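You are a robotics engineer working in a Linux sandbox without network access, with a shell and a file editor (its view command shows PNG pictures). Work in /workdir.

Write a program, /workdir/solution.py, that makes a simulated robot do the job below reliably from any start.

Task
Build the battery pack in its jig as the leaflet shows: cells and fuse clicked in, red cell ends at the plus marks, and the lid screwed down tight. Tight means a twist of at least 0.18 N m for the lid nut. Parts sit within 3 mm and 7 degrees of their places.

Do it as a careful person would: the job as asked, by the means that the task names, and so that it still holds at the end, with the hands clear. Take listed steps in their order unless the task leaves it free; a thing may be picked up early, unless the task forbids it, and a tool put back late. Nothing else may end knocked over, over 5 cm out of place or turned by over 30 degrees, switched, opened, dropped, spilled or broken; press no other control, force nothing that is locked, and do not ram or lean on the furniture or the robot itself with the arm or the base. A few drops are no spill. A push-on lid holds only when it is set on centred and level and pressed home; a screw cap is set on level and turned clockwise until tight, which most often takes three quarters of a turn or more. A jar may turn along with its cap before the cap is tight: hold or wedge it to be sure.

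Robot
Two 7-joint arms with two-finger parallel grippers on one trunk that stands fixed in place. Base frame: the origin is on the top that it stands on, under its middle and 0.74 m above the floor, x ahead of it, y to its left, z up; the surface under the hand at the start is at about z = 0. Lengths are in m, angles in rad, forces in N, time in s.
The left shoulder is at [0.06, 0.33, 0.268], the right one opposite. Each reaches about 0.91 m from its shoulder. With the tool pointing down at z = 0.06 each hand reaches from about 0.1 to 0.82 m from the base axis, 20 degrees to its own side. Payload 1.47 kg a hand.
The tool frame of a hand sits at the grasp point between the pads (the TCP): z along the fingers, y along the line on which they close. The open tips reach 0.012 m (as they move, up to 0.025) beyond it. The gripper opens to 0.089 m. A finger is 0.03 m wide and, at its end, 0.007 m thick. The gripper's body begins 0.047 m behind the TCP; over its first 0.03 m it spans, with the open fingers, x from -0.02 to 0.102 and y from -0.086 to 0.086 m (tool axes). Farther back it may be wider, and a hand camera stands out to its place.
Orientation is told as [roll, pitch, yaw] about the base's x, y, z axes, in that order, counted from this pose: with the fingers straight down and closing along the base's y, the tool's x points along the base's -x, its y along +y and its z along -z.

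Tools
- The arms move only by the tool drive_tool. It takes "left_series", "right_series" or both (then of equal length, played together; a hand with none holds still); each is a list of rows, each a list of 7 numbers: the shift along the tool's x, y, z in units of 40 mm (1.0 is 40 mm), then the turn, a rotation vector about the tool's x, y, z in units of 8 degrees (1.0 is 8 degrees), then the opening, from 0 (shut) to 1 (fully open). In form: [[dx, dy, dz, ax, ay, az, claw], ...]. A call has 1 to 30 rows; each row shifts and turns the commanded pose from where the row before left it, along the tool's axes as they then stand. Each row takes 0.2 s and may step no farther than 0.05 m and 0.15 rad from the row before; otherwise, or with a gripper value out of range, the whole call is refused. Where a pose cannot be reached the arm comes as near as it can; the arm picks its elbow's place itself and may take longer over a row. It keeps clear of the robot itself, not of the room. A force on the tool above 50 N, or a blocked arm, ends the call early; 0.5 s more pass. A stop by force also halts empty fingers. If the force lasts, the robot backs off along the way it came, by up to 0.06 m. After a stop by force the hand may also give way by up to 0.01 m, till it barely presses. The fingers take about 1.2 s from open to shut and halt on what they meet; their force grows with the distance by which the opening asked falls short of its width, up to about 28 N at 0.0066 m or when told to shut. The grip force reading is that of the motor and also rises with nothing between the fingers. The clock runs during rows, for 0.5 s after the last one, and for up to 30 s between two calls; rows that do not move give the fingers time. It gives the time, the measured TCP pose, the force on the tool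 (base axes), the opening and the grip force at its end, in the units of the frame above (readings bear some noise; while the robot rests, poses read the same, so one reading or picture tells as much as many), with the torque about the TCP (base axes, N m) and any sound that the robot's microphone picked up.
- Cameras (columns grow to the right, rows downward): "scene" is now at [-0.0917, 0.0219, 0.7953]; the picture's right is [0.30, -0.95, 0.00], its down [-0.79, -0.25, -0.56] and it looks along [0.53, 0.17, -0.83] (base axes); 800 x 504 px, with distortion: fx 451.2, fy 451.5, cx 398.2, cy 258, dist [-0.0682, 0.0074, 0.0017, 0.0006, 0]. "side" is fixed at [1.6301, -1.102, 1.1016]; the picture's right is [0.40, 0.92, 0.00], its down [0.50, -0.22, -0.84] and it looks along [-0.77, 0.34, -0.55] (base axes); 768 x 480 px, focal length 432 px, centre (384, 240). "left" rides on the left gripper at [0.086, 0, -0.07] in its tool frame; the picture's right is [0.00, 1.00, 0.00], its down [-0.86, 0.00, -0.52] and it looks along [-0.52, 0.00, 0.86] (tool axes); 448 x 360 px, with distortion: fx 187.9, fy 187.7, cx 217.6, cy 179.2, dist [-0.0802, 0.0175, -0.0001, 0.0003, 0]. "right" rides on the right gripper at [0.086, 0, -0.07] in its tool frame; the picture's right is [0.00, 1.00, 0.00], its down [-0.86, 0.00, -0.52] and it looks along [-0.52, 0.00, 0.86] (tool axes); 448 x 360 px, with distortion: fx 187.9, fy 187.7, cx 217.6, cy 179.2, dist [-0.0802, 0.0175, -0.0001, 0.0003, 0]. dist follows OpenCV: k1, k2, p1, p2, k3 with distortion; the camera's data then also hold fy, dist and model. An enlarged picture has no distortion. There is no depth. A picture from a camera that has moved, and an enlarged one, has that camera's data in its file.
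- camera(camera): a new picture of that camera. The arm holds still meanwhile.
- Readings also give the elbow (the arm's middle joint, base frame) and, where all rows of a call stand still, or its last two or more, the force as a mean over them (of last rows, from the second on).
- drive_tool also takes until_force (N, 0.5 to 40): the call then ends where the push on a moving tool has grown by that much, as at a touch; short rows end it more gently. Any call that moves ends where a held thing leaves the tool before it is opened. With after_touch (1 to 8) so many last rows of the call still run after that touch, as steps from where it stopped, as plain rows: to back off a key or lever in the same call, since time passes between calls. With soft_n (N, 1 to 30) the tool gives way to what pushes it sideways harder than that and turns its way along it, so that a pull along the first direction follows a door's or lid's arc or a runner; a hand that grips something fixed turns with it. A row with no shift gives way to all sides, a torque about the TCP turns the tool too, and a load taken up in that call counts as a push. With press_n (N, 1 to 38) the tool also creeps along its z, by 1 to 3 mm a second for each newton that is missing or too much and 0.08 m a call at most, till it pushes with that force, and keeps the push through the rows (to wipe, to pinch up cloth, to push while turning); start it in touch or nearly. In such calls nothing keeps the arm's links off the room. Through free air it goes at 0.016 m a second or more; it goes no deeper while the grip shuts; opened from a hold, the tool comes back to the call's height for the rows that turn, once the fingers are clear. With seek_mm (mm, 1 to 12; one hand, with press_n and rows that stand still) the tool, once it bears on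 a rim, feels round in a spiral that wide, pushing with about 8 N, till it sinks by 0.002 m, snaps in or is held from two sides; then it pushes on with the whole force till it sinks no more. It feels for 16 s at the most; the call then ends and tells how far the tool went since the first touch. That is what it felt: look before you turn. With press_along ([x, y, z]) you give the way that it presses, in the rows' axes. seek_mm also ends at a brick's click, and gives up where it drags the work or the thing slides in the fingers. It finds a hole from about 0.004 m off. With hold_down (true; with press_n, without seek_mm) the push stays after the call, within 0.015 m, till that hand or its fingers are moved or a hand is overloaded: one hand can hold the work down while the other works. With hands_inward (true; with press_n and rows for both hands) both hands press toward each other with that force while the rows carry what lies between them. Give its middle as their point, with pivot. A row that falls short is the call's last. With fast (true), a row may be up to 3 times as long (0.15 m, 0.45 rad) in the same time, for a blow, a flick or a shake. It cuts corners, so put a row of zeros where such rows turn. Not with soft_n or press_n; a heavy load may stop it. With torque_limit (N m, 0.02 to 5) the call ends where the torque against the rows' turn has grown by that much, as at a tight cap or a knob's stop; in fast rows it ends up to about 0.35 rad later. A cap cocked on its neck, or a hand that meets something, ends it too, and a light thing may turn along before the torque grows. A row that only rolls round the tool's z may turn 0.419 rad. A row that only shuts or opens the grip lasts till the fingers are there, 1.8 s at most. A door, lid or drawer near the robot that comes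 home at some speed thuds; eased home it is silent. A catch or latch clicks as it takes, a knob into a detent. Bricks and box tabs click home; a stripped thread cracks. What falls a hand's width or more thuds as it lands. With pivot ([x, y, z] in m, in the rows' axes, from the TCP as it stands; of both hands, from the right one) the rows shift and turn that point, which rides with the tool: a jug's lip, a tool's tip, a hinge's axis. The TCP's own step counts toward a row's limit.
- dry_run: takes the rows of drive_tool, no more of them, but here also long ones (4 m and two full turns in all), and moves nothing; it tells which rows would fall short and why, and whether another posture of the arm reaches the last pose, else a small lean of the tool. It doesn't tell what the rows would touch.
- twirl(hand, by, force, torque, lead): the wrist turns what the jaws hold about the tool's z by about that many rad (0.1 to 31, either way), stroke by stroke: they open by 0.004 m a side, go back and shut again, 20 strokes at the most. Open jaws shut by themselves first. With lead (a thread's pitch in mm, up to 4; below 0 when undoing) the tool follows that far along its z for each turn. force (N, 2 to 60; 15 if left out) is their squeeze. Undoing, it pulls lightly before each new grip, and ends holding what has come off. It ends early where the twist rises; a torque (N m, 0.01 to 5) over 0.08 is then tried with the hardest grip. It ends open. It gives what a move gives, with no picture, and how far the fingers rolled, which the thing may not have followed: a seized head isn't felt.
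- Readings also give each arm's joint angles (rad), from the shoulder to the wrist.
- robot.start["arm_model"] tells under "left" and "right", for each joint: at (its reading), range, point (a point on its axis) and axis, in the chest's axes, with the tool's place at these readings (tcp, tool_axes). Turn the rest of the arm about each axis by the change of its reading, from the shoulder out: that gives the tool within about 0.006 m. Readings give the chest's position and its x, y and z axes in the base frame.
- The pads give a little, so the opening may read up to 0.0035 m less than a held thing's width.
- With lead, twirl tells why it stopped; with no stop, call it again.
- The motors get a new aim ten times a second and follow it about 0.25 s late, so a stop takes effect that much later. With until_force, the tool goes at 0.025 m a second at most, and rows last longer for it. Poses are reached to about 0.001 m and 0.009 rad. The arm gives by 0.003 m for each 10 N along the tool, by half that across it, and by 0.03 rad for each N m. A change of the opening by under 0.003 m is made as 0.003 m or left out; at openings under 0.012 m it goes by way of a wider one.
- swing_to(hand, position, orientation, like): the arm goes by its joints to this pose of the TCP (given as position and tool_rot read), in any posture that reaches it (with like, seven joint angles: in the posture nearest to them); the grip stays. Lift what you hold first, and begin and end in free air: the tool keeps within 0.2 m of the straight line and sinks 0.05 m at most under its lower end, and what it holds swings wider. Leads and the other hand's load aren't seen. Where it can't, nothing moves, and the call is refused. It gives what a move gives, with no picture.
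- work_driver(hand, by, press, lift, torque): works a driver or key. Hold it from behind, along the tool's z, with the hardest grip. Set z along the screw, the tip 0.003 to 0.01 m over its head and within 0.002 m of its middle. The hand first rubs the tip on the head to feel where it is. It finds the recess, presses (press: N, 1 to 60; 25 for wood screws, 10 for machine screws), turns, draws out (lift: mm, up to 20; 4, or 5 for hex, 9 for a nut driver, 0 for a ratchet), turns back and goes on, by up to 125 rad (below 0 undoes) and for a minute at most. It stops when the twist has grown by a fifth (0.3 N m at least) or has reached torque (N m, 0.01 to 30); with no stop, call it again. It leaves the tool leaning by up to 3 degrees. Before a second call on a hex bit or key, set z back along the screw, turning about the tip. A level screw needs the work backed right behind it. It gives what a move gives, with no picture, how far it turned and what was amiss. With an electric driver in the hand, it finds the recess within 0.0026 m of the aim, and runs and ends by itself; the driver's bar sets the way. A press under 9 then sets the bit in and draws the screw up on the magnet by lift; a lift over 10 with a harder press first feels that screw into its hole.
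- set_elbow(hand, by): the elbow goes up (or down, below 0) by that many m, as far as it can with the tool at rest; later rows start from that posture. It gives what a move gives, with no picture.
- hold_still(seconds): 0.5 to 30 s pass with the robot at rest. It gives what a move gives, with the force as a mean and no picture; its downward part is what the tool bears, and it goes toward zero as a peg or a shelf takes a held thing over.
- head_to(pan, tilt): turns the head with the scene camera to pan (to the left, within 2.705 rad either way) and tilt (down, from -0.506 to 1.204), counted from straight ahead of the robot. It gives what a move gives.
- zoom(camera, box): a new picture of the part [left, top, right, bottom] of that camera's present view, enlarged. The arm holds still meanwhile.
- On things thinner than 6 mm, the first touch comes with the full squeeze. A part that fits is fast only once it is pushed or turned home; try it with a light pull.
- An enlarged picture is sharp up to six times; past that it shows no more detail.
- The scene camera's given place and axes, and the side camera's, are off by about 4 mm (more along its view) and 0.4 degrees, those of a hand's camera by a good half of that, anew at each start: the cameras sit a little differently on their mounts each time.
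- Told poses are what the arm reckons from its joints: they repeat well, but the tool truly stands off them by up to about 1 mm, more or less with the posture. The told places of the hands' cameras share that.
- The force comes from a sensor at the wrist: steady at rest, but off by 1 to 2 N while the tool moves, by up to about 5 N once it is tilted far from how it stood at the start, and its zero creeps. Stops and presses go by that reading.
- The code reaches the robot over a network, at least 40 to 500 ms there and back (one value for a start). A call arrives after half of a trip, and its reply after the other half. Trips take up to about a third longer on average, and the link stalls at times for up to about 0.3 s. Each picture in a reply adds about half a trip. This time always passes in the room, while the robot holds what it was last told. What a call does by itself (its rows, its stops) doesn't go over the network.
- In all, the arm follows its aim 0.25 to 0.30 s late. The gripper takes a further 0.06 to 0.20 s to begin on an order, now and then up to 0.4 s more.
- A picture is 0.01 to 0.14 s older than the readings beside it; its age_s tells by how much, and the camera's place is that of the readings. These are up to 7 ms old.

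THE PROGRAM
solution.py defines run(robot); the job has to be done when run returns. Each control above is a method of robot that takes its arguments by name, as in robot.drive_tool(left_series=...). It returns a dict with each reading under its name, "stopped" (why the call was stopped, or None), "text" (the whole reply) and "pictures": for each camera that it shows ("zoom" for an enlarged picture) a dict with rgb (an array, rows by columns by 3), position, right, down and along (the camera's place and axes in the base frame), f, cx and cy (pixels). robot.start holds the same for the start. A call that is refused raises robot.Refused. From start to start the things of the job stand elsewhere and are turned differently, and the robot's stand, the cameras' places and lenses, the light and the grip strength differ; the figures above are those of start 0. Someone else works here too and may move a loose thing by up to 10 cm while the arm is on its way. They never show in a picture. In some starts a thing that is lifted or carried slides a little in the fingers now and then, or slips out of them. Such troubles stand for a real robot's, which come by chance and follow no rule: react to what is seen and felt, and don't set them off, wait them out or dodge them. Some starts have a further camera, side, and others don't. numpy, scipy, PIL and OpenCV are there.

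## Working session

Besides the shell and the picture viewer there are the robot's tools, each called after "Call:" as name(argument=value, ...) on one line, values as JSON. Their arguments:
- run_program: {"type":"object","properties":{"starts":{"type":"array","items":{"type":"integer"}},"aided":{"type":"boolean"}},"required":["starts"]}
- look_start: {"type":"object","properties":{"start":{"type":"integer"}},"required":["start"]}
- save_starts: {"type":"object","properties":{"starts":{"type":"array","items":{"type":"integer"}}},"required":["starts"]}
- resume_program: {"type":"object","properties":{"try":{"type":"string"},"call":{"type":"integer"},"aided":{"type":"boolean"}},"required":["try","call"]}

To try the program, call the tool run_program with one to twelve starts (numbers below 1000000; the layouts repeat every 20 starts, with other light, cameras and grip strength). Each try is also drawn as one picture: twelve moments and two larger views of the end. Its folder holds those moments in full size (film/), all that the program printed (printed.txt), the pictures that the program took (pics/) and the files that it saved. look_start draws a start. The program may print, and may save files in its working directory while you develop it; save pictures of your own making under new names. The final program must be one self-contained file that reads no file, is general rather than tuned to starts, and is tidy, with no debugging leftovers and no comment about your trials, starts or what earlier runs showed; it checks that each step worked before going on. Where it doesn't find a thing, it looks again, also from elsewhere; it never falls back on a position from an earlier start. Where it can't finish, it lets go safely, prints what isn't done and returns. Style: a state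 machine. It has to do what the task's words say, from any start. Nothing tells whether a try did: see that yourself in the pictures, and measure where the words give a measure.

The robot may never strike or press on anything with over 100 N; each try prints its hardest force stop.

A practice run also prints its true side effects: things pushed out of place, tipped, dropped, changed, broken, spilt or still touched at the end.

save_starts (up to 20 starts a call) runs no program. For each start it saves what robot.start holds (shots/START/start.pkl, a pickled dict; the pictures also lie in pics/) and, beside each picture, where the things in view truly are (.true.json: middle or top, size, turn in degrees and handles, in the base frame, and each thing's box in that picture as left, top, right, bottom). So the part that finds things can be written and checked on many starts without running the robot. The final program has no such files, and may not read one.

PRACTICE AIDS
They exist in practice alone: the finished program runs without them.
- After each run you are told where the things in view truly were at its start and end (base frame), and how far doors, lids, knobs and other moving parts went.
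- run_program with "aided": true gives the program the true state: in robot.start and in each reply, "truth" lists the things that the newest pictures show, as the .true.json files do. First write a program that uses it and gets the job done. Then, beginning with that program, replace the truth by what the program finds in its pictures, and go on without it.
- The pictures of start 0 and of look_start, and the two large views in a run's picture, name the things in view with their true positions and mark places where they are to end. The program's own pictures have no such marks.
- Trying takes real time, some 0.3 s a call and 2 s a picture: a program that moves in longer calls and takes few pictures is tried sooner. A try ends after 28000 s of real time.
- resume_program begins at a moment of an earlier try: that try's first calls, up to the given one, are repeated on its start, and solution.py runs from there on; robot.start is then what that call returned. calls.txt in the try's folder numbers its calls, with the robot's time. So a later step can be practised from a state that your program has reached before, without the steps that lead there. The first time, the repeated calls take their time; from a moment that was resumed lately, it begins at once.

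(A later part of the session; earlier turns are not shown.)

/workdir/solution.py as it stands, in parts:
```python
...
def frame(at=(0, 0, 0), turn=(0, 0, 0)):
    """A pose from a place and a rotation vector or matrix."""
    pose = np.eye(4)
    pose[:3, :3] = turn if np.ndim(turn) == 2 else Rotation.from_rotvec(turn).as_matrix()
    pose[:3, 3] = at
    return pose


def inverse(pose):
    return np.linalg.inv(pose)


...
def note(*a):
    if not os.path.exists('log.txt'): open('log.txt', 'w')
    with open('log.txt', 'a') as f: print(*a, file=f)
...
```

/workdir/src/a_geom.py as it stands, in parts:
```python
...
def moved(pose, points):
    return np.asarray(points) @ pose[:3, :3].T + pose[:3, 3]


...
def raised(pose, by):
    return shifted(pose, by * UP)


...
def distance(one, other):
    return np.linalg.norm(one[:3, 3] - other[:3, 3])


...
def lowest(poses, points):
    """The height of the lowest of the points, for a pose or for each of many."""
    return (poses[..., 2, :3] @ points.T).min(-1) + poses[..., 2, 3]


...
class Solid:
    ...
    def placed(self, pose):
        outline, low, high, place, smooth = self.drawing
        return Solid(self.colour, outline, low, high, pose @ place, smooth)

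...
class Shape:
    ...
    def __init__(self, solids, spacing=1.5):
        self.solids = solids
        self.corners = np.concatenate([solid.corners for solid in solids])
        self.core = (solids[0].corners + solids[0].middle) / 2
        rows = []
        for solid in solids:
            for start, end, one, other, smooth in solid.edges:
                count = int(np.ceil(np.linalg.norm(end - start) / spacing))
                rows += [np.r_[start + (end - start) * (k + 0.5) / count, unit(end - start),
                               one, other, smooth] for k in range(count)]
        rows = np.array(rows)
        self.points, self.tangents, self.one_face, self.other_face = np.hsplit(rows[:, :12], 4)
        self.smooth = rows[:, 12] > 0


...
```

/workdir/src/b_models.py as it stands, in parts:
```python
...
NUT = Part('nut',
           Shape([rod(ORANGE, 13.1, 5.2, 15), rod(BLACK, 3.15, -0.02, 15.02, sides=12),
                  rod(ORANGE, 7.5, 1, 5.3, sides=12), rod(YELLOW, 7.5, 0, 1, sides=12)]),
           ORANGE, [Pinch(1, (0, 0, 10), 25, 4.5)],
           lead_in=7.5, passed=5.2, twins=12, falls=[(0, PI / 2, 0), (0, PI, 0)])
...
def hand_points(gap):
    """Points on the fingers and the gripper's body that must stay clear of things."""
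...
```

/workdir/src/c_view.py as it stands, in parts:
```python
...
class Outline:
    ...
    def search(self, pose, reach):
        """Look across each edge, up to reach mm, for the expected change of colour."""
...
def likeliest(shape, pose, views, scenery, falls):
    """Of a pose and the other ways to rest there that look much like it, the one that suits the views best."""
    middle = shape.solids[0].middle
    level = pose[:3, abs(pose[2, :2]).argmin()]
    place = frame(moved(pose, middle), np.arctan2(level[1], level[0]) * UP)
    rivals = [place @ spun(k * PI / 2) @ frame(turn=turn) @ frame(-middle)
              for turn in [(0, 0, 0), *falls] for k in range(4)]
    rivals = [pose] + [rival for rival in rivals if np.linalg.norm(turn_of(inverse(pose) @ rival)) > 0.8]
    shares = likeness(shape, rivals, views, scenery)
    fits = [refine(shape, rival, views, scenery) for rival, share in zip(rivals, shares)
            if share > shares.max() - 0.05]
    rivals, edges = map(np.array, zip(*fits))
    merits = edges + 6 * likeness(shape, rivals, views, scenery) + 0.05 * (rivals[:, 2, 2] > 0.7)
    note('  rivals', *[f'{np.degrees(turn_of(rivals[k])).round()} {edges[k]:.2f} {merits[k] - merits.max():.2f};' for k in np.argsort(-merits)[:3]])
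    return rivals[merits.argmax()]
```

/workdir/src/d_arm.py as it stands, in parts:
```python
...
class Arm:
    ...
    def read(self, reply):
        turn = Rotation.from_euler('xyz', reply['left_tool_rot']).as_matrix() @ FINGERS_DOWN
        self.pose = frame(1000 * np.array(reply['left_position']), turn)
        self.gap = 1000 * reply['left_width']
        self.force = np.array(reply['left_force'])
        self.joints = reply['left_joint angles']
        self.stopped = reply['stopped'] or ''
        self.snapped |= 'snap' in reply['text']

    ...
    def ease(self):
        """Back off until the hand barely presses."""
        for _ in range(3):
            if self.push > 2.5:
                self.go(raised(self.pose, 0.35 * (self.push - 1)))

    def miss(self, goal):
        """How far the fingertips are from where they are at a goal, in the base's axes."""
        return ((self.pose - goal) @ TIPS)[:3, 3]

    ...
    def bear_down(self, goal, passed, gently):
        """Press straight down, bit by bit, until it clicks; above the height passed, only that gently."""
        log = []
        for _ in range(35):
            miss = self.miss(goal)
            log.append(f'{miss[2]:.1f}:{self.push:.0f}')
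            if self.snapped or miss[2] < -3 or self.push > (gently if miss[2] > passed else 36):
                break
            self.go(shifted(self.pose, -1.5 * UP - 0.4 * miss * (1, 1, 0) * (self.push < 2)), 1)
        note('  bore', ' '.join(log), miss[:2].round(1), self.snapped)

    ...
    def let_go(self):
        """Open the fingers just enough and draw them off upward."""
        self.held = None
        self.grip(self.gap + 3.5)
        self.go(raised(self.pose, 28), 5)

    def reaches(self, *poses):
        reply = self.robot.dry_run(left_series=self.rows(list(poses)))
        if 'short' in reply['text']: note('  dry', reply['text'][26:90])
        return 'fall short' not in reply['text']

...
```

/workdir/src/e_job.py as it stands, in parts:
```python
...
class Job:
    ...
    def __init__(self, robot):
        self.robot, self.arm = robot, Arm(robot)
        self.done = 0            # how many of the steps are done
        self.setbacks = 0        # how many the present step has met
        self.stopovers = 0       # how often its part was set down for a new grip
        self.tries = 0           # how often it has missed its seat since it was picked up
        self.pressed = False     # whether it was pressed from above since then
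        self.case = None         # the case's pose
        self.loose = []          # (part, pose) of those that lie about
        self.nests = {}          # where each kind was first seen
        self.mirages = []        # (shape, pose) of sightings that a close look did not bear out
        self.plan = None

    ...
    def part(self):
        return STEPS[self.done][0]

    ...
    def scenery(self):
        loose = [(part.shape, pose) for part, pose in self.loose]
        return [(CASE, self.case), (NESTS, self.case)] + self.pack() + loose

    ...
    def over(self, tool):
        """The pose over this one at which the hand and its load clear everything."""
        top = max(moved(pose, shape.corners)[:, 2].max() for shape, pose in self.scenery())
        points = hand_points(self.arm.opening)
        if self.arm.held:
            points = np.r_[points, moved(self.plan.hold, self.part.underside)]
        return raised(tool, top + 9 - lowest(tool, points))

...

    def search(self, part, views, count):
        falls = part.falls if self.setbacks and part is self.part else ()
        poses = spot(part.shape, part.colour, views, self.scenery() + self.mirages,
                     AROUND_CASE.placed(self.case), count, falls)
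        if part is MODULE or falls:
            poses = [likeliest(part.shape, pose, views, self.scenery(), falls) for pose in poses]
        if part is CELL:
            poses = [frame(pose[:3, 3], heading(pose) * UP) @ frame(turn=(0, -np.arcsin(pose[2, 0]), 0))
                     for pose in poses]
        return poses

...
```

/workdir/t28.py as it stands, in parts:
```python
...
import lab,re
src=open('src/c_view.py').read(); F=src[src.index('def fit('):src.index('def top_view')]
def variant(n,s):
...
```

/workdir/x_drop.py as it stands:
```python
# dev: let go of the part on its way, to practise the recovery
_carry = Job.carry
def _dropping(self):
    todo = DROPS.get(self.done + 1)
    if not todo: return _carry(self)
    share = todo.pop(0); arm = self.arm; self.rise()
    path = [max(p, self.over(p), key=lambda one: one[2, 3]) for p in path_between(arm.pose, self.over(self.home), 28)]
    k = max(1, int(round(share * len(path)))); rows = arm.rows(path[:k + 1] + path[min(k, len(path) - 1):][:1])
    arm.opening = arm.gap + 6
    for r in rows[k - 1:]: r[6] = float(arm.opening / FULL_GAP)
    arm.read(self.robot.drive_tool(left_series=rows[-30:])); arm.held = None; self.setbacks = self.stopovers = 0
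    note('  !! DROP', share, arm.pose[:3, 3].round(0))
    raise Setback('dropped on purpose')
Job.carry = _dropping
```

```bash
cd /workdir && sed -n 281,530p src/e_job.py; cat x_resume.py; cat lg.sh; cat rep.py; cat tmp/x.py; ls runs | tail -20
```

```text
        """Go to the part that lies nearest to the next seat and look at it from two sides."""
        arm, part = self.arm, self.part
        known = sorted((k for k, (kind, _) in enumerate(self.loose) if kind is part),
                       key=lambda k: distance(self.loose[k][1], self.seat))
        if not known:
            raise Setback(f'no {part.name} is in sight')
        _, expected = self.loose.pop(known[self.setbacks // 4 % len(known)])
        try:
            self.choose_plan(expected)
            hover = self.plan.take
        except Setback:
            hover = None
        if hover is None or hover[2, 2] > -0.75:
            hover = hand_at(expected[:3, 3], bearing(expected) + PI, -0.17)
        arm.opening = max(arm.opening, 25)
        toward = np.sign(hover[:3, 1] @ (self.case[:3, 3] + (0, 80, 0) - hover[:3, 3]))
        views = []
        for station in (hover @ frame((0, 55 * toward, 0)), hover):
            self.travel(station, leeway=60)
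            views.append(arm.look(around(expected, part.size + 25)))
        found = self.search(part, views, 1)
        if not found:
            self.mirages.append((part.shape, expected))
            raise Setback(f'the {part.name} is not where it was')
        if distance(found[0], expected) > 15:
            self.loose.append((part, found[0]))
            return self.approach
        if self.in_seat(found[0]) and (arm.snapped or not self.pressed):
            return self.tighten if part is NUT else self.press
        self.choose_plan(found[0])
        return self.pick

    def pick(self):
        arm, plan, name = self.arm, self.plan, self.part.name
        self.travel(plan.take)
        if arm.lower(plan.take, 18, 3, 5) > 3.5:
            raise Setback(f'the fingers met something over the {name}')
        arm.grip(0)
        if abs(arm.gap - plan.pinch.width) > 2.5:
            raise Setback(f'the fingers did not close on the {name}')
        note(f'  picked {(inverse(plan.take) @ arm.pose)[:3, 3].round(1)} gap {arm.gap:.1f} q {np.round(arm.joints, 1)}')
        plan.hold[[0, 2], 3] = (inverse(arm.pose) @ plan.source)[[0, 2], 3]
        arm.held, gripped = plan.pinch, arm.pose
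        if not arm.comes_free():
            arm.let_go()
            self.pressed = False
            raise Setback(f'the {name} is stuck')
        arm.go(raised(gripped, 14), 4)
        note(f'  weighs {arm.push:.2f}')
        self.tries, self.pressed, self.mirages, arm.snapped = 0, False, [], False
        return self.carry if np.allclose(plan.target, self.seat) else self.set_down

    def set_down(self):
        """Put the part where it can be taken with a better grip."""
        self.travel(self.plan.put)
        self.arm.lower(raised(self.plan.put, -2), 14, 1.2, 3.5)
        self.arm.let_go()
        self.loose.append((self.part, self.plan.target))
        self.stopovers += 1
        if self.stopovers % 5 == 0:
            raise Setback(f'no grip on the {self.part.name} suits its seat')
        return self.approach

    def carry(self):
        self.travel(self.home)
        self.arm.feel(raised(self.home, self.part.lead_in + 5), 5, 7)
        return self.align

    def align(self):
        """Measure the held part and the case in one picture."""
        arm, part = self.arm, self.part
        held = arm.pose @ self.plan.hold
        view = arm.look(np.r_[around(self.seat, 60), moved(held, part.shape.corners)])
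        pose, share = fit(part.shape, held, [view], self.scenery(),
                          (0.8, 0.2, 0.8, 0.003, 0.02, 0.003), (5, 3, 1.5, 0.7))
        note(f'  held {(twist_of(inverse(held) @ pose) * (1, 1, 1, 1e3, 1e3, 1e3)).round(1)[[0, 1, 2, 4, 5]]} share {share:.2f}')
        if share < 0.45:
            slid = fit(part.shape, held, [view], self.scenery(),
                       (6, 0.3, 4, 0.003, 0.15, 0.003), (10, 6, 3, 1.5, 0.7))
            note(f'  slid {(twist_of(inverse(held) @ slid[0]) * (1, 1, 1, 1e3, 1e3, 1e3)).round(1)[[0, 1, 2, 4, 5]]} share {slid[1]:.2f}')
            pose, share = slid if slid[1] > share + 0.2 else (pose, share)
        if share > 0.25:
            self.plan.hold = inverse(arm.pose) @ pose
        elif self.tries:
            raise Setback(f'the {part.name} sits badly in the fingers')
        if intrudes(self.scenery(), moved(self.home, hand_points(arm.gap + 1)), 1.2):
            raise Setback(f'the {part.name} has slid too far in the fingers')
        self.check_case([view], [(part.shape, arm.pose @ self.plan.hold)])
        return self.gauge if part is CELL else self.insert

    def gauge(self):
        """Dip the cell's minus end into the bay and feel for its contact: the bay has little play."""
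        arm, hold = self.arm, self.plan.hold
        dipped, way = self.seat @ DIP @ inverse(hold), -self.seat[:3, 0]
        arm.go(raised(dipped, 7), 3)
        arm.settle(raised(dipped, 7))
        if arm.feel(dipped, 1.5, 4):
            return self.retry
        arm.settle(dipped)
        idle, log = arm.force, []
        for _ in range(14):
            arm.go(shifted(arm.pose, 0.7 * way))
            touched = (inverse(self.seat) @ arm.pose @ hold)[0, 3]
            log.append(f'{touched:.1f}:{(idle - arm.force) @ way:.1f}')
            if (idle - arm.force) @ way > 1.2:
                note('  gauge', ' '.join(log))
                self.case = shifted(self.case, -way * (touched + 1.5))
                return self.click_in
        note('  no contact', ' '.join(log))
        return self.retry

    def click_in(self):
        """Level the cell and press it into its clips."""
        arm, level = self.arm, raised(self.home, 12)
        arm.go(level, 1.5)
        arm.settle(level, CELL.size)
        arm.idle = arm.force
        arm.bear_down(self.home, CELL.passed, 5)
        return self.release if arm.snapped or arm.miss(self.home)[2] < CELL.passed else self.retry

    def insert(self):
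        """Lower the part into its seat, feeling round for the way in where it meets a rim."""
        arm, part = self.arm, self.part
        aim = shifted(self.home, self.seat[:3, 0] * (0, -2, 2)[self.tries % 3])
        arm.settle(raised(aim, part.lead_in + 3), 180 if part is LID else part.size)
        arm.feel(raised(aim, -4), 1.2, 3.5)
        first = arm.miss(self.home)
        met = first[2]
        sank = met > part.passed and arm.seek(28 if part.clicks else 6)
        if part.clicks and arm.miss(aim)[2] < part.lead_in + 1:
            arm.bear_down(raised(arm.pose, -arm.miss(aim)[2]), met - 0.5, 20)
        miss = arm.miss(self.home)
        note('  insert', first.round(1), miss.round(1), sank, arm.stopped[29:70], arm.snapped)
        if part is NUT:
            caught = 1.5 < miss[2] < (part.lead_in if sank else part.passed + 0.8)
        else:
            caught = arm.snapped or miss[2] < part.passed
        if not caught:
            return self.retry
        self.case = shifted(self.case, miss * (1, 1, 0))
        return self.release

    def retry(self):
        """Lift the part off whatever it met and aim anew; what sticks is taken to be in its seat."""
        arm = self.arm
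        note('  blocked', arm.miss(self.home).round(1))
        if arm.snapped or not arm.comes_free():
            return self.release
        arm.go(raised(arm.pose, self.part.lead_in + 6 - arm.miss(self.home)[2]), 2.5)
        arm.go(raised(self.home, self.part.lead_in + 6), 4)
        self.tries += 1
        if self.tries > 3:
            raise Setback(f'the {self.part.name} does not go in')
        return self.align

    def release(self):
        self.arm.ease()
        self.arm.let_go()
        if self.part is NUT:
            return self.tighten
        return self.press if self.part.clicks and not self.arm.snapped else self.verify

    def press(self):
        """Press on the part with shut fingers: that brings it home and tells how high it stands."""
        arm, part = self.arm, self.part
        touch = self.upright_grip((part.pinches[0].centre[0], 0, part.shape.corners[:, 2].max()))
        self.pressed = True
        self.rise()
        arm.grip(0)
        self.travel(touch)
        height = arm.lower(raised(touch, -3), 16, 1.2, 4) - 3
        if part.clicks and not arm.snapped and height < part.passed + 1:
            arm.bear_down(touch, part.passed + 1, 5)
            arm.ease()
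            height = arm.miss(touch)[2]
        note(f'  pressed {height:.1f} {arm.snapped}')
        arm.go(raised(touch, 18), 5)
        arm.grip(part.pinches[0].width + 8)
        if not -2.8 < height < (3.5 if arm.snapped else 2.2):
            raise Setback(f'the {part.name} is not down in its seat')
        return self.verify

    def tighten(self):
        """Turn the nut down with the hand upright over it."""
        arm, pinch = self.arm, NUT.pinches[0]
        grip = self.upright_grip((0, 0, pinch.centre[2] - pinch.depth + NUT_START))
        self.pressed = True
        arm.opening = pinch.width + 13
        self.travel(grip)
        if not self.standing(NUT_START) and not self.standing(0):
            raise Setback('the nut is not on its stud')
        arm.lower(grip, 14, 3, 5)
        for _ in range(4):
            reply = self.robot.twirl(hand='left', by=31.0, force=20, torque=NUT_TORQUE, lead=1.0)
            arm.read(reply)
            note('  twirl', reply['text'].split('rolled')[-1].replace('\n', ' ')[:90], (arm.pose - grip)[:3, 3].round(1))
            if arm.stopped:
                break
        tight = 'torque asked' in arm.stopped
        arm.go(raised(arm.pose, 25), 6)
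        arm.go(raised(arm.pose, 75))
        arm.swing(raised(grip, 100))
        arm.go(raised(grip, 26))
        if not tight:
            raise Setback('the nut did not get tight')
        return self.verify

    def verify(self):
        if not self.standing(0):
            if self.pressed:
                raise Setback(f'the {self.part.name} is not in its seat')
            return self.press
        note(f'step {self.done + 1} {self.part.name} done')
        self.done += 1
        self.setbacks = self.stopovers = 0
        self.pressed = self.arm.snapped = False
        return self.approach if self.done < len(STEPS) else self.finish

    def withdraw(self):
        """Put what the hand holds back where it was taken, unless it is fast, and lift the hand clear."""
        arm = self.arm
        if arm.held and not arm.snapped and (distance(arm.pose, self.home) > 12 or arm.comes_free()):
            self.travel(self.plan.take)
            arm.lower(raised(self.plan.take, -1), 14, 1.2, 4)
        if arm.pose[2, 3] < 140:
            arm.let_go()
            arm.go(raised(arm.pose, 170 - arm.pose[2, 3]))

    def recover(self):
        self.withdraw()
        return self.survey

    def finish(self):
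        self.withdraw()
        print('The pack is built.')

    def give_up(self):
        try:
            self.withdraw()
        except (Setback, self.robot.Refused) as setback:
            print(setback)
        print('Not done:', ', '.join(part.name for part, _ in STEPS[self.done:]))


def run(robot):
    Job(robot).run()
# resume helper: restore what the job knew
import base64
def BEFORE(job):
    p=pickle.loads(base64.b64decode(KNOWN)); arm=job.arm; names={q.name:q for q,_ in STEPS}
    job.state_name='resume'; arm.meet_camera(); arm.mount,arm.balance=p['mount'],p['balance']; arm.opening=arm.gap
    job.case,job.done=p['case'],p['done']+SKIP; job.loose=[(names[n],q) for n,q in p['loose']]
    job.setbacks=p.get('setbacks',0); job.nests={names[n]:q for n,q in p.get('nests',{}).items()}
    job.plan=Plan(job.part.pinches[p.get('pinch') or 0],30,p['source'],p['hold'],job.seat if p['case'] is not None else None)
    if HELD: arm.held=job.plan.pinch; arm.opening=0
    job.prepare=getattr(job,FIRST)
grep -v '^  dry\|^  spot\|^.survey\|^.recover\|weighs\|twirl\|gauge' runs/$1*/log.txt | sed 's/  */ /g' | cut -c1-${2:-130}
# usage: rep.py run_prefix : condensed report of setbacks and outliers
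import glob,sys,re
for d in sorted(glob.glob(f'/workdir/runs/{sys.argv[1]}*'),key=lambda s:int(s.split('start')[-1])):
    try: L=open(d+'/log.txt').read().split('\n')
    except: continue
    print('==',d.split('/')[-1],'dry',sum(l.startswith('  dry') for l in L),open(d+'/printed.txt').read().strip().split('\n')[-1][:80])
    step=''; prev=''
    for l in L:
        m=re.match(r'\[\w+ step (\d+)',l)
        if m: step=m.group(1)
        sh=re.search(r'share ([\d.]+)',l)
        odd=l.startswith(('  !!','  slid',"   ['heard",'  pressed','  no contact')) or (l.startswith('  stands') and float(sh.group(1))<0.4) or (l.startswith('  case') and float(sh.group(1))<0.27) or (l.startswith('  bore') and l.endswith('False'))
        if l.startswith('  plan') and ' pinch 0' not in l: odd=True
        if l.startswith('  held'):
            h=[float(x) for x in re.search(r'\[(.*)\]',l).group(1).split()]; odd=max(abs(h[0]),abs(h[2]),abs(h[3])/30)>2.5
        if l.startswith('  blocked') and int(step)<13: odd=True; l=prev
        if odd: print(' ',step,re.sub(' +',' ',l.strip())[:140])
        prev=l
    print('  nut retries',sum(l.startswith('  blocked') for l in L[next((k for k,l in enumerate(L) if 'step 13' in l),len(L)):]))
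DROPS={10:[0.3],11:[0.3],12:[0.5],13:[0.5],14:[0.5]}
026_start3
026_start5
027_start10
027_start11
027_start12
027_start13
027_start14
027_start15
027_start8
027_start9
028_start12
029_start10
029_start12
029_start16
029_start18
029_start8
030_start10
031_start10
032_start10
033_start10
```

```bash
cd /workdir && python3 - <<'E'
import re
p='src/d_arm.py'; s=open(p).read()
s=s.replace("        self.joints = reply['left_joint angles']\n","        self.joints = reply['left_joint angles']  #dev\n")
s=s.replace("        log = []\n","        log = []  #dev\n").replace("            log.append(f'{miss[2]:.1f}:{self.push:.0f}')\n","            log.append(f'{miss[2]:.1f}:{self.push:.0f}')  #dev\n")
s=s.replace("note('  dry', reply['text'][26:90])","note('  dry', reply['text'][26:90])  #dev")
open(p,'w').write(s)
p='src/e_job.py'; s=open(p).read()
s=s.replace("        idle, log = arm.force, []\n","        idle = arm.force\n        log = []  #dev\n")
s=s.replace("""            touched = (inverse(self.seat) @ arm.pose @ hold)[0, 3]
            log.append(f'{touched:.1f}:{(idle - arm.force) @ way:.1f}')
            if (idle - arm.force) @ way > 1.2:
                note('  gauge', ' '.join(log))
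""","""            log.append(f'{(inverse(self.seat) @ arm.pose @ hold)[0, 3]:.1f}:{(idle - arm.force) @ way:.1f}')  #dev
            if (idle - arm.force) @ way > 1.2:
                note('  gauge', ' '.join(log))
                touched = (inverse(self.seat) @ arm.pose @ hold)[0, 3]
""")
s=s.replace("""        first = arm.miss(self.home)
        met = first[2]
""","""        first = arm.miss(self.home)  #dev
        met = arm.miss(self.home)[2]
""")
open(p,'w').write(s)
E
cat > final.py <<'E'
# builds the clean solution.py
import glob,re
src=''.join(open(f).read() for f in sorted(glob.glob('/workdir/src/*.py')))
lines=[l for l in src.split('\n') if not l.endswith('#dev') and not re.match(r'\s*note\(',l)]
src=open('/workdir/doc.txt').read()+'\n'.join(lines)
compile(src,'s','exec'); assert 'note(' not in src
open('/workdir/solution.py','w').write(src); print(len(lines),'lines; longest',max(map(len,lines)))
E
cat > doc.txt <<'E'
"""Builds the battery pack with the left arm and its hand camera.

Models of the kit are matched to the camera's pictures to find the case and the parts. For each
step of the leaflet, the state machine (Job) looks at the part, takes it, measures it against the
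case, puts it in by feel and checks that it sits. After a setback it surveys the jig afresh.

Lengths are in mm, angles in rad and forces in N; poses are 4 x 4 matrices in the base frame.
"""
E
python3 final.py; python3 -m pyflakes solution.py 2>&1 | head
python3 mkres.py runs/029_start10/out/041_s9_verify.pkl approach 1 0; echo 'DROPS={10:[0.3],11:[0.3],12:[0.5],13:[0.5],14:[0.5]}' > tmp/x.py; python3 build.py MAX_REC=12 STOP_AT=14 tmp/res.py tmp/x.py x_drop.py
```

```text
1376 lines; longest 116
python3.13: No module named pyflakes
1492 lines
```

Call:
resume_program(try="029_start10", call=556)

```text
start 10: the program ran to its end; ended at 1952 s after 625 calls; force stops 0; side effects: none; picture: runs/034_start10/film.png
truly, at the start (base frame, m): protection board middle [0.232, 0.105, 0.023], turned -180.0 degrees; output module middle [0.213, 0.185, 0.019], turned -180.0 degrees; battery case lid middle [0.487, 0.3, 0.031], turned -180.0 degrees; pack cell middle [0.747, 0.335, 0.017], turned -90.0 degrees; pack cell middle [0.747, 0.298, 0.017], turned 90.0 degrees; pack cell middle [0.747, 0.261, 0.017], turned 90.0 degrees; pack cell middle [0.747, 0.224, 0.017], turned -90.0 degrees; pack cell middle [0.747, 0.187, 0.017], turned 90.0 degrees; pack cell middle [0.747, 0.15, 0.017], turned -90.0 degrees; pack cell middle [0.747, 0.113, 0.017], turned -90.0 degrees; pack cell middle [0.747, 0.076, 0.017], turned 90.0 degrees; lid nut middle [0.242, 0.33, 0.016], turned -180.0 degrees; lid nut middle [0.18, 0.33, 0.016], turned -180.0 degrees; lid nut middle [0.242, 0.265, 0.016], turned -180.0 degrees; lid nut middle [0.18, 0.265, 0.016], turned -180.0 degrees; battery pack leaflet middle [0.49, -0.108, 0.133], turned -179.0 degrees
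truly, at the end (base frame, m): protection board middle [0.348, 0.15, 0.024], turned -180.0 degrees; output module middle [0.302, 0.151, 0.023], turned 179.0 degrees; battery case lid middle [0.477, 0.151, 0.05], turned 180.0 degrees; pack cell middle [0.383, 0.151, 0.023], turned 180.0 degrees; pack cell middle [0.416, 0.151, 0.024], turned -180.0 degrees; pack cell middle [0.449, 0.151, 0.023], turned 180.0 degrees; pack cell middle [0.515, 0.15, 0.024], turned 180.0 degrees; pack cell middle [0.548, 0.15, 0.023], turned -180.0 degrees; pack cell middle [0.614, 0.15, 0.023], turned 180.0 degrees; pack cell middle [0.581, 0.15, 0.023], turned -180.0 degrees; pack cell middle [0.482, 0.151, 0.023], turned 180.0 degrees; pack fuse middle [0.32, 0.172, 0.025], turned -179.0 degrees; lid nut middle [0.242, 0.33, 0.016], turned 180.0 degrees; lid nut middle [0.18, 0.33, 0.016], turned 180.0 degrees; lid nut middle [0.652, 0.116, 0.045], turned -10.0 degrees; lid nut middle [0.3, 0.185, 0.045], turned -156.0 degrees
step 10: dropped on purpose
step 10: the fuse is not where it was
step 11: dropped on purpose
step 11: the output module is not where it was
step 11: the output module is not where it was
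step 11: no output module is in sight
step 12: no lid is in sight
step 12: dropped on purpose
step 13: dropped on purpose
step 14: the nut is not where it was
step 14: dropped on purpose
dev stop
clock 1951.5 calls 625 pictures 121
```

```bash
cd /workdir && sh lg.sh 034 150 | head -150; ls runs/034_start10/out | grep jpg | tr '\n' ' '
```

```text
[approach step 10 t=0 call 1]
 plan to [320. 172. 13.] pinch 0 open 17 hold [-7.2 0. 13.8] z [ 0.17 0. -0.99] [ 0.17 0. -0.99]
 plan to [320. 172. 13.] pinch 0 open 17 hold [-7.2 0. 13.8] z [ 0.17 0. -0.99] [ 0.17 0. -0.99]
 picked [ 0.1 -0.1 -0.2] gap 4.9 q [ 1.8 -0.5 -0.8 3. -1. 0.7 1.9]
 pull -0.10
 !! DROP 0.3 [245. 139. 93.]
 rivals [-0. -0. -3.] 0.41 0.00; [ 0. 0. -94.] 0.26 -0.40;
 rivals [ 5. -125. -125.] 0.78 0.00;
[approach step 10 t=646 call 33]
 plan to [501. 302. 45.] pinch 1 open 30.2 hold [15. 0. -1.8] z [ 0. 0. -1.] [-0. 0. -1.]
 rivals [ 5. -125. -125.] 0.75 0.00;
 plan to [501. 302. 45.] pinch 1 open 30.2 hold [19. 0. -1.8] z [ 0. 0. -1.] [ 0. -0. -1.]
 picked [ 0. -0.3 -0.3] gap 19.2 q [ 1.3 -0.4 -0.5 3.1 -0.4 0.5 -0.3]
 pull -0.20
[approach step 10 t=708 call 55]
 plan to [320. 173. 14.] pinch 1 open 30.2 hold [-21.7 0. 4.3] z [ 0.41 -0. -0.91] [-0. 0.91 -0.41]
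 rivals [ 2. -147. -102.] 0.79 0.00; [12. 26. 40.] 0.60 -0.15; [-12. 23. -62.] 0.53 -0.30;
[approach step 10 t=717 call 61]
 plan to [501. 302. 45.] pinch 1 open 25.2 hold [19. -0. -4.9] z [ 0.01 -0.32 -0.95] [-0.02 0. -1. ]
 !! approach Setback('the fuse is not where it was') call 66 [532. 321. 83.]
 rivals [0. 0. 1.] 0.48 0.00;
 rivals [ 69. -70. -70.] 0.78 0.00;
[approach step 10 t=749 call 83]
 plan to [320. 173. 14.] pinch 1 open 30.2 hold [-21.7 0. 4.3] z [ 0.41 -0. -0.91] [-0. 0.91 -0.41]
 rivals [ 69. -67. -70.] 0.92 0.00; [ -15. -121. -123.] 0.46 -0.76; [-0. 0. 91.] 0.38 -0.86;
 plan to [320. 173. 14.] pinch 1 open 30.2 hold [-21.5 0. 4.7] z [ 0.41 0.02 -0.91] [-0. 0.9 -0.43]
 picked [-0.1 0.5 -0.3] gap 18.9 q [ 1.7 -0.2 -1.9 2.6 -1.4 0.1 -1.9]
 pull -0.20
 held [ -0.1 -0.2 -0.5 -12.2 1. ] share 0.51
 case [ 0.3 -0.8 -0.8 0.5] share 0.52
 bore 1.0:5 1.0:8 1.0:15 -0.3:14 [-0. 0.3] True
 insert [ 0.2 -0.1 5.4] [-2.2 -2.7 -0.3] False True
 stands [ 1. 0.1 -0. ] share 0.12
 pressed 3.0 True
 stands [-1.4 2.2 0.4] share 0.72
step 10 fuse done
[approach step 11 t=860 call 119]
 plan to [304. 148. 12.] pinch 0 open 30 hold [-8. 0. 15.] z [-0. 0. -1.] [ 0. 0. -1.]
 rivals [-0. -0. 0.] 0.74 0.00;
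 plan to [304. 148. 12.] pinch 0 open 30 hold [-8. -0. 15.] z [ 0. -0. -1.] [-0. 0. -1.]
 picked [0.3 0.3 0.3] gap 18.1 q [ 1.5 -0.8 -1. 3. -1. 0.8 1.3]
 pull -0.50
 !! DROP 0.3 [269. 167. 92.]
 rivals [90. -6. -6.] 0.50 0.00; [179. -22. 0.] 0.48 -0.12; [-90. 6. -6.] 0.47 -0.14;
[approach step 11 t=894 call 150]
 plan to [489. 304. 43.] pinch 2 open 38.4 hold [4.8 3.2 5. ] z [ 0.08 0.6 -0.8 ] [-0. -0.8 -0.61]
 rivals [90. -3. -3.] 0.64 0.00; [-180. 6. 0.] 0.66 -0.21; [-0. 0. -4.] 0.65 -0.22;
 plan to [486. 307. 43.] pinch 2 open 38.4 hold [-6. -3.2 0.5] z [ 0.03 0.41 -0.91] [ 0.91 -0. -0.41]
 picked [-0.7 -0.9 -0.5] gap 26.7 q [ 2.1 -0.8 -1.4 2.8 -1. 1.3 0.1]
 pull -0.30
[approach step 11 t=971 call 202]
 plan to [304. 151. 12.] pinch 0 open 30 hold [-8. 0. 15.] z [-0. -0. -1.] [-0. -0. -1.]
 !! approach Setback('the output module is not where it was') call 207 [486. 315. 78.]
 rivals [-89. 17. -17.] 0.71 0.00; [-58. 85. -85.] 0.62 -0.15; [81. 46. 46.] 0.51 -0.16;
[approach step 11 t=1002 call 224]
 !! approach Setback('the output module is not where it was') call 228 [491. 109. 68.]
[approach step 11 t=1058 call 245]
 !! approach Setback('no output module is in sight') call 245 [170. 91. 253.]
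 rivals [ -0. -0. -26.] 0.68 0.00; [ -0. -0. -118.] 0.66 -0.01; [ 88. -21. -21.] 0.68 -0.05;
[approach step 11 t=1101 call 259]
 plan to [304. 152. 13.] pinch 0 open 30 hold [-8. -0. 15.] z [-0. -0. -1.] [-0. -0. -1.]
 rivals [ -0. 0. 139.] 0.27 0.00; [84. 39. 39.] 0.13 -0.05; [-0. 0. 49.] 0.13 -0.09;
[approach step 11 t=1137 call 264]
 plan to [304. 152. 13.] pinch 0 open 30 hold [-8. 0. 15.] z [-0. -0. -1.] [ 0. 0. -1.]
 rivals [-69. -69. 69.] 0.30 0.00; [69. 69. 69.] 0.31 -0.01; [-0. 0. 90.] 0.27 -0.17;
[approach step 11 t=1149 call 269]
 plan to [304. 152. 13.] pinch 2 open 38.4 hold [10.8 -3.2 4.6] z [ 0.78 0. -0.62] [-0. 0.62 -0.78]
 rivals [ -0. -0. -113.] 0.89 0.00; [ 99. -150. 0.] 0.89 -0.05; [-52. 79. 52.] 0.88 -0.12;
[approach step 11 t=1159 call 274]
 plan to [304. 152. 13.] pinch 0 open 30 hold [-8. -0. 15.] z [ 0. -0. -1.] [-0. -0. -1.]
 rivals [ -0. 0. -112.] 0.85 0.00; [ 100. -150. -0.] 0.93 -0.13; [-52. 78. 53.] 0.72 -0.22;
 plan to [304. 152. 13.] pinch 0 open 30 hold [-8. 0. 15.] z [-0. 0. -1.] [ 0. 0. -1.]
 picked [-0.2 0.9 0.2] gap 18.1 q [ 0.4 0.3 -0.4 2.3 0.2 0.6 -2.2]
 pull -0.20
 held [-1. -0. -1.2 7.6 0.5] share 0.91
 case [ 1.3 -0.9 -0.3 2.7] share 0.89
 insert [-0. 0.4 5.8] [-1.4 0.7 -0.2] True it sank and bears again, or is held from False
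 stands [0.7 0.2 0.3] share 0.61
step 11 output module done
[approach step 12 t=1210 call 311]
 !! approach Setback('no lid is in sight') call 311 [312. 151. 81.]
[approach step 12 t=1229 call 328]
 plan to [475. 152. 35.] pinch 0 open 26 hold [ 0. 0. 18.] z [ 0. 0. -1.] [-0. -0. -1.]
 plan to [475. 152. 35.] pinch 0 open 26 hold [-0. 0. 18.] z [ 0. 0. -1.] [ 0. 0. -1.]
 picked [ 0.6 -0.4 -0.7] gap 14.0 q [ 0.5 0.2 -0.4 2.4 0.1 0.6 -0. ]
 pull -1.60
 !! DROP 0.5 [480. 201. 98.]
[approach step 12 t=1303 call 367]
 plan to [475. 152. 35.] pinch 0 open 26 hold [ 0. 0. 18.] z [ 0. 0. -1.] [-0. -0. -1.]
 plan to [475. 152. 35.] pinch 0 open 26 hold [ 0. 0. 18.] z [-0. 0. -1.] [-0. -0. -1.]
 picked [ 0.3 -0. 0.3] gap 14.0 q [ 0.6 0.2 -0.4 2.4 0.1 0.6 0.1]
 pull -1.50
 held [-0.2 -0.1 -0.1 10.1 4.9] share 0.64
 case [ 0.9 -1.3 -0.3 2.1] share 0.59
 insert [0.2 0. 0.1] [0.2 0. 0.1] False : the force on the tool changed by as muc False
 stands [ 0.4 0.5 -1.2] share 0.84
step 12 lid done
[approach step 13 t=1369 call 402]
 plan to [300. 184. 38.] pinch 0 open 37 hold [1.7 0. 5.4] z [-0.16 -0.06 -0.99] [-0.17 -0. -0.99]
 plan to [300. 184. 38.] pinch 0 open 37 hold [1.7 0. 5.4] z [-0.09 0.14 -0.99] [-0.17 -0. -0.99]
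 picked [0. 0.3 0.3] gap 25.1 q [ 0.8 -0.5 -0.5 3.1 -0.5 0.7 -0.2]
 pull -0.70
 !! DROP 0.5 [277. 219. 101.]
 case [-0.9 1.2 0.3 -0.8] share 0.43
 rivals [ 0. -0. 26.] 0.63 0.00; [ 0. -0. 116.] 0.63 0.00; [ 0. 0. -154.] 0.63 0.00;
 rivals [ -0. 0. 174.] 0.66 0.00; [ 0. -0. -97.] 0.66 -0.00; [ 0. -0. -7.] 0.66 -0.00;
 rivals [ 0. -0. -64.] 0.63 0.00; [-0. -0. 26.] 0.63 0.00; [ -0. -0. 116.] 0.63 0.00;
 rivals [-15. 179. -0.] 0.72 0.00; [ 137. -116. 0.] 0.72 0.00; [116. 137. -0.] 0.72 0.00;
[approach step 13 t=1414 call 441]
 plan to [465. 152. 76.] pinch 0 open 37 hold [ 3.9 0. -10.9] z [-0.14 -0.38 -0.91] [ 0.91 0. -0.41]
 rivals [ 69. -166. -0.] 0.66 0.00; [-166. 69. 0.] 0.66 0.00; [-166. -69. 0.] 0.66 0.00;
 plan to [465. 152. 76.] pinch 0 open 37 hold [ 3.9 0. -10.9] z [-0.11 -0.39 -0.91] [ 0.91 0. -0.41]
 picked [ 0.5 0.1 -0.5] gap 25.9 q [ 0.7 -0.3 -0.8 3. 0.3 0.6 1. ]
 pull 0.10
[approach step 13 t=1478 call 466]
 plan to [299. 185. 38.] pinch 0 open 37 hold [3.2 0. 6.3] z [-0.32 0.02 -0.95] [-0.32 -0. -0.95]
 rivals [ 0. 0. 77.] 0.75 0.00; [ 0. -0. 167.] 0.75 0.00; [ -0. 0. -103.] 0.75 0.00;
 plan to [299. 185. 38.] pinch 0 open 37 hold [1.7 0. 5.4] z [-0.12 0.11 -0.99] [-0.17 -0. -0.99]
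 picked [0.3 0. 0.7] gap 25.9 q [ 1.3 -1.3 -1.2 3.2 -1.2 1.4 0.5]
 pull -0.10
 held [-0.5 0. 0.5 6. 0. ] share 0.68
 case [ 2. -0.6 0.1 -0.5] share 0.46
 insert [ 0.6 -0.2 5.5] [-1.9 -0.3 2.6] True it sank and bears again, or is held from False
 stands [ 1. -0. -1.2] share 0.77
 stands [ 0.1 0.8 -1.1] share 0.77
step 13 nut done
[approach step 14 t=1648 call 515]
 plan to [651. 117. 38.] pinch 0 open 37 hold [-9.1 0. -0.4] z [-0.41 -0. -0.91] [ 0.91 0. -0.41]
 !! approach Setback('the nut is not where it was') call 520 [484. 152. 101.]
 case [ 0. 1.3 -0. -2.5] share 0.40
 rivals [ 0. -0. -154.] 0.63 0.00; [ 0. -0. -64.] 0.63 0.00; [-0. -0. 26.] 0.63 0.00;
 rivals [ -0. -0. 133.] 0.56 0.00; [ 0. -0. -137.] 0.55 -0.00; [ 0. -0. -47.] 0.55 -0.00;
 rivals [ -0. -0. -129.] 0.28 0.00; [ -0. -0. -39.] 0.28 0.00; [-0. 0. 51.] 0.28 0.00;
[approach step 14 t=1672 call 537]
 plan to [651. 118. 38.] pinch 0 open 37 hold [ 0. -0. 5.5] z [-0. -0. -1.] [-0. 0. -1.]
 rivals [ 30. -33. -21.] 0.54 0.00;
 plan to [651. 118. 38.] pinch 0 open 37 hold [-8.1 0. 1.4] z [-0.09 -0.16 -0.98] [ 0.81 -0. -0.59]
 picked [-0.2 0.4 0.1] gap 24.8 q [ 0.9 0.2 -0.4 2.4 0.4 0.7 -2.4]
 pull -0.60
 !! DROP 0.5 [541. 116. 102.]
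 case [0. 0.1 0.2 1.2] share 0.45
 rivals [ 0. -0. -88.] 0.63 0.00; [-0. -0. 2.] 0.63 0.00; [-0. -0. 92.] 0.63 0.00;
 rivals [ 0. 0. -137.] 0.66 0.00; [ 0. -0. -47.] 0.66 0.00; [ 0. -0. 43.] 0.66 0.00;
 rivals [ 70. 69. -70.] 0.47 0.00; [-70. 69. 70.] 0.33 -0.30;
[approach step 14 t=1749 call 569]
 plan to [651. 118. 39.] pinch 0 open 37 hold [0.1 0. 4.6] z [ 0.02 0.91 -0.41] [ 0.41 -0. -0.91]
 rivals [ 69. 69. -69.] 0.34 0.00;
 plan to [651. 118. 39.] pinch 0 open 37 hold [-9.1 0. -0.4] z [ 0. 0.41 -0.91] [ 0.91 -0. -0.41]
 picked [ 0.5 0. -0.2] gap 24.0 q [ 0.6 0.6 -0. 1.7 -0.4 1.1 -0.7]
 pull -0.50
000_s10_approach.jpg 001_s10_approach.jpg 002_s10_survey.jpg 003_s10_survey.jpg 004_s10_survey.jpg 005_s10_survey.jpg 006_s10_survey.jpg 007_s10_survey.jpg 008_s10_approach.jpg 009_s10_approach.jpg 010_s10_approach.jpg 011_s10_approach.jpg 012_s10_approach.jpg 013_s10_approach.jpg 014_s10_survey.jpg 015_s10_survey.jpg 016_s10_survey.jpg 017_s10_survey.jpg 018_s10_survey.jpg 019_s10_survey.jpg 020_s10_approach.jpg 021_s10_approach.jpg 022_s10_align.jpg 023_s10_verify.jpg 024_s10_verify.jpg 025_s11_approach.jpg 026_s11_approach.jpg 027_s11_survey.jpg 028_s11_survey.jpg 029_s11_survey.jpg 030_s11_survey.jpg 031_s11_survey.jpg 032_s11_survey.jpg 033_s11_approach.jpg 034_s11_approach.jpg 035_s11_approach.jpg 036_s11_approach.jpg 037_s11_survey.jpg 038_s11_survey.jpg 039_s11_survey.jpg 040_s11_survey.jpg 041_s11_survey.jpg 042_s11_survey.jpg 043_s11_approach.jpg 044_s11_approach.jpg 045_s11_survey.jpg 046_s11_survey.jpg 047_s11_survey.jpg 048_s11_survey.jpg 049_s11_survey.jpg 050_s11_survey.jpg 051_s11_survey.jpg 052_s11_survey.jpg 053_s11_survey.jpg 054_s11_survey.jpg 055_s11_survey.jpg 056_s11_survey.jpg 057_s11_approach.jpg 058_s11_approach.jpg 059_s11_approach.jpg 060_s11_approach.jpg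 061_s11_approach.jpg 062_s11_approach.jpg 063_s11_approach.jpg 064_s11_approach.jpg 065_s11_align.jpg 066_s11_verify.jpg 067_s12_survey.jpg 068_s12_survey.jpg 069_s12_survey.jpg 070_s12_survey.jpg 071_s12_survey.jpg 072_s12_survey.jpg 073_s12_approach.jpg 074_s12_approach.jpg 075_s12_survey.jpg 076_s12_survey.jpg 077_s12_survey.jpg 078_s12_survey.jpg 079_s12_survey.jpg 080_s12_survey.jpg 081_s12_approach.jpg 082_s12_approach.jpg 083_s12_align.jpg 084_s12_verify.jpg 085_s13_approach.jpg 086_s13_approach.jpg 087_s13_survey.jpg 088_s13_survey.jpg 089_s13_survey.jpg 090_s13_survey.jpg 091_s13_survey.jpg 092_s13_survey.jpg 093_s13_approach.jpg 094_s13_approach.jpg 095_s13_approach.jpg 096_s13_approach.jpg 097_s13_align.jpg 098_s13_tighten.jpg 099_s13_verify.jpg 100_s14_approach.jpg 101_s14_approach.jpg 102_s14_survey.jpg 103_s14_survey.jpg 104_s14_survey.jpg 105_s14_survey.jpg 106_s14_survey.jpg 107_s14_survey.jpg 108_s14_approach.jpg 109_s14_approach.jpg 110_s14_survey.jpg 111_s14_survey.jpg 112_s14_survey.jpg 113_s14_survey.jpg 114_s14_survey.jpg 115_s14_survey.jpg 116_s14_approach.jpg 117_s14_approach.jpg 118_s14_align.jpg 119_s14_tighten.jpg 120_s14_verify.jpg 
```

View /workdir/runs/034_start10/film.png

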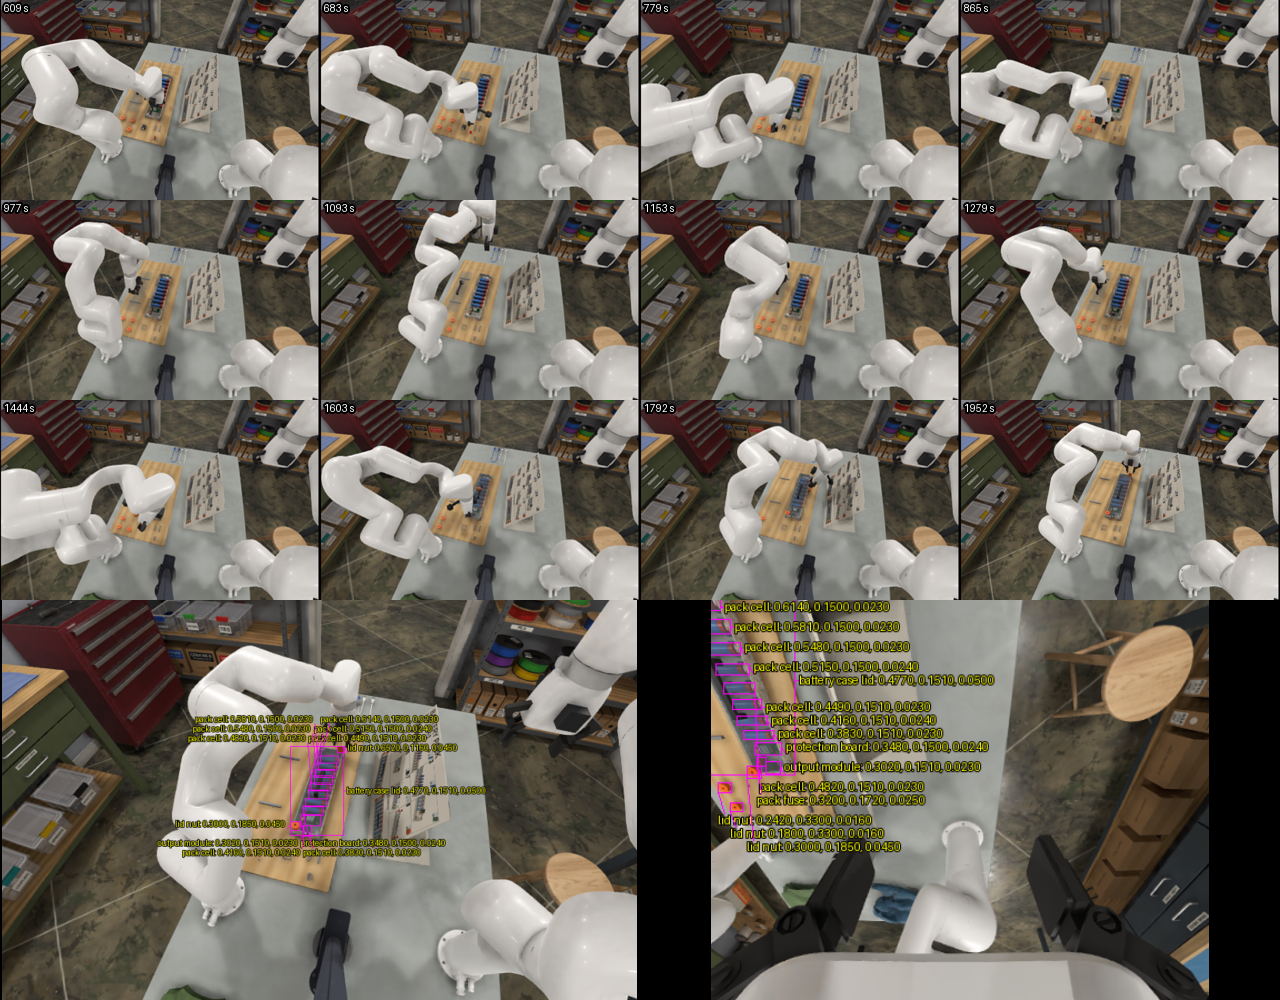

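```bash
cd /workdir && o=runs/034_start10/out; python3 mont.py tmp/m.png 4 0.5 $o/009_s10_approach.jpg $o/010_s10_approach.jpg $o/011_s10_approach.jpg $o/013_s10_approach.jpg $o/034_s11_approach.jpg $o/035_s11_approach.jpg $o/036_s11_approach.jpg $o/064_s11_approach.jpg $o/094_s13_approach.jpg $o/095_s13_approach.jpg $o/096_s13_approach.jpg $o/109_s14_approach.jpg; cat mont.py; grep -n 'weighs\|spot' runs/034_start10/log.txt | sed -n '1,200p' | grep -n 'weighs' | head -20
```

```text
import sys,cv2,numpy as np
# mont.py out cols scale files...
out,cols,sc=sys.argv[1],int(sys.argv[2]),float(sys.argv[3]); fs=sys.argv[4:]
ims=[cv2.imread(f) for f in fs]
ims=[cv2.resize(i,None,fx=sc,fy=sc,interpolation=cv2.INTER_CUBIC if sc>1 else cv2.INTER_AREA) for i in ims]
H=max(i.shape[0] for i in ims);W=max(i.shape[1] for i in ims)
rows=(len(ims)+cols-1)//cols
M=np.zeros((rows*H,cols*W,3),np.uint8)
for k,(i,f) in enumerate(zip(ims,fs)):
    r,c=divmod(k,cols); M[r*H:r*H+i.shape[0],c*W:c*W+i.shape[1]]=i
    cv2.putText(M,f.split('/')[-1][:-4],(c*W+3,r*H+14),0,0.5,(0,255,255),1)
cv2.imwrite(out,M)
2:7:  weighs -0.30
18:34:  weighs -0.20
56:88:  weighs -0.20
58:104:  weighs -0.10
88:166:  weighs -0.30
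```

View /workdir/tmp/m.png

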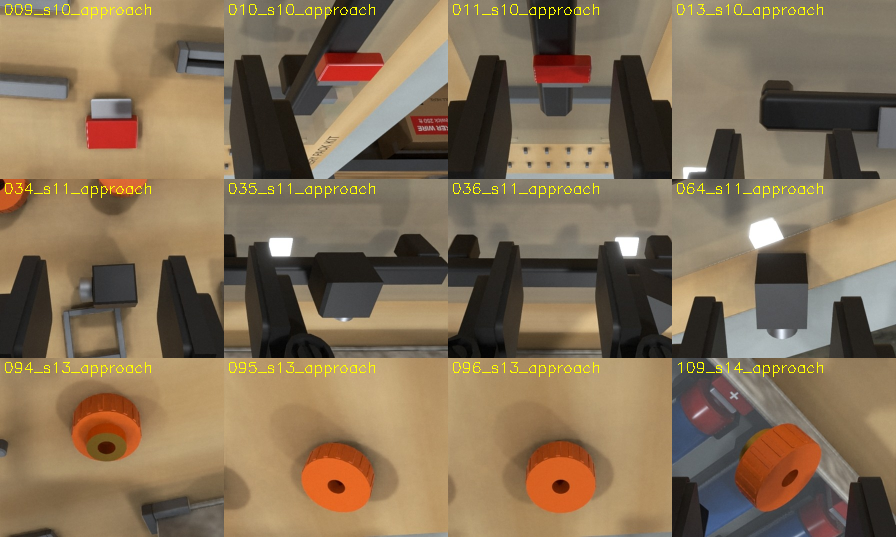

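```bash
cd /workdir && python3 - <<'E'
p='src/e_job.py'; s=open(p).read()
def rep(a,b):
    global s
    assert s.count(a)==1,(s.count(a),a); s=s.replace(a,b)
rep("""        self.nests = {}          # where each kind was first seen
""","""        self.present = []        # (shape, pose) of the present step's part, while it is not in the hand
        self.nests = {}          # where each kind was first seen
""")
rep("""for shape, pose in self.scenery())
        points = hand_points(self.arm.opening)""","""for shape, pose in self.scenery() + self.present)
        points = hand_points(self.arm.opening)""")
rep("""    def search(self, part, views, count):
""","""    def search(self, part, views, count, higher=0):
""")
rep("AROUND_CASE.placed(self.case), count, falls)","AROUND_CASE.placed(raised(self.case, higher)), count, falls)")
rep("""        _, expected = self.loose.pop(known[self.setbacks // 4 % len(known)])
""","""        _, expected = self.loose.pop(known[self.setbacks // 4 % len(known)])
        self.present = [(part.shape, expected)]
""")
rep("""        found = self.search(part, views, 1)
""","""        found = self.search(part, views, 1, max(0, lowest(expected, part.underside) - self.case[2, 3] - 26))
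""")
rep("""        if distance(found[0], expected) > 15:
""","""        if np.linalg.norm(np.subtract(*(moved(pose, part.shape.middle) for pose in (found[0], expected)))) > 15:
""")
rep("""        self.tries, self.pressed, self.mirages, arm.snapped = 0, False, [], False
""","""        self.tries, self.present, self.mirages = 0, [], []
        self.pressed = arm.snapped = False
""")
rep("""        self.arm.ease()
        self.arm.let_go()
        if self.part is NUT:""","""        self.arm.ease()
        self.arm.let_go()
        self.present = [(self.part.shape, self.seat)]
        if self.part is NUT:""")
open(p,'w').write(s)
p='src/a_geom.py'; s=open(p).read()
rep("""        self.core = (solids[0].corners + solids[0].middle) / 2
""","""        self.middle = solids[0].middle
        self.core = (solids[0].corners + self.middle) / 2
""")
open(p,'w').write(s)
p='src/c_view.py'; s=open(p).read()
rep("""    middle = shape.solids[0].middle
""","")
rep("place = frame(moved(pose, middle),","place = frame(moved(pose, shape.middle),")
rep("@ frame(-middle)\n","@ frame(-shape.middle)\n")
open(p,'w').write(s)
E
python3 build.py
```

```text
1464 lines
```

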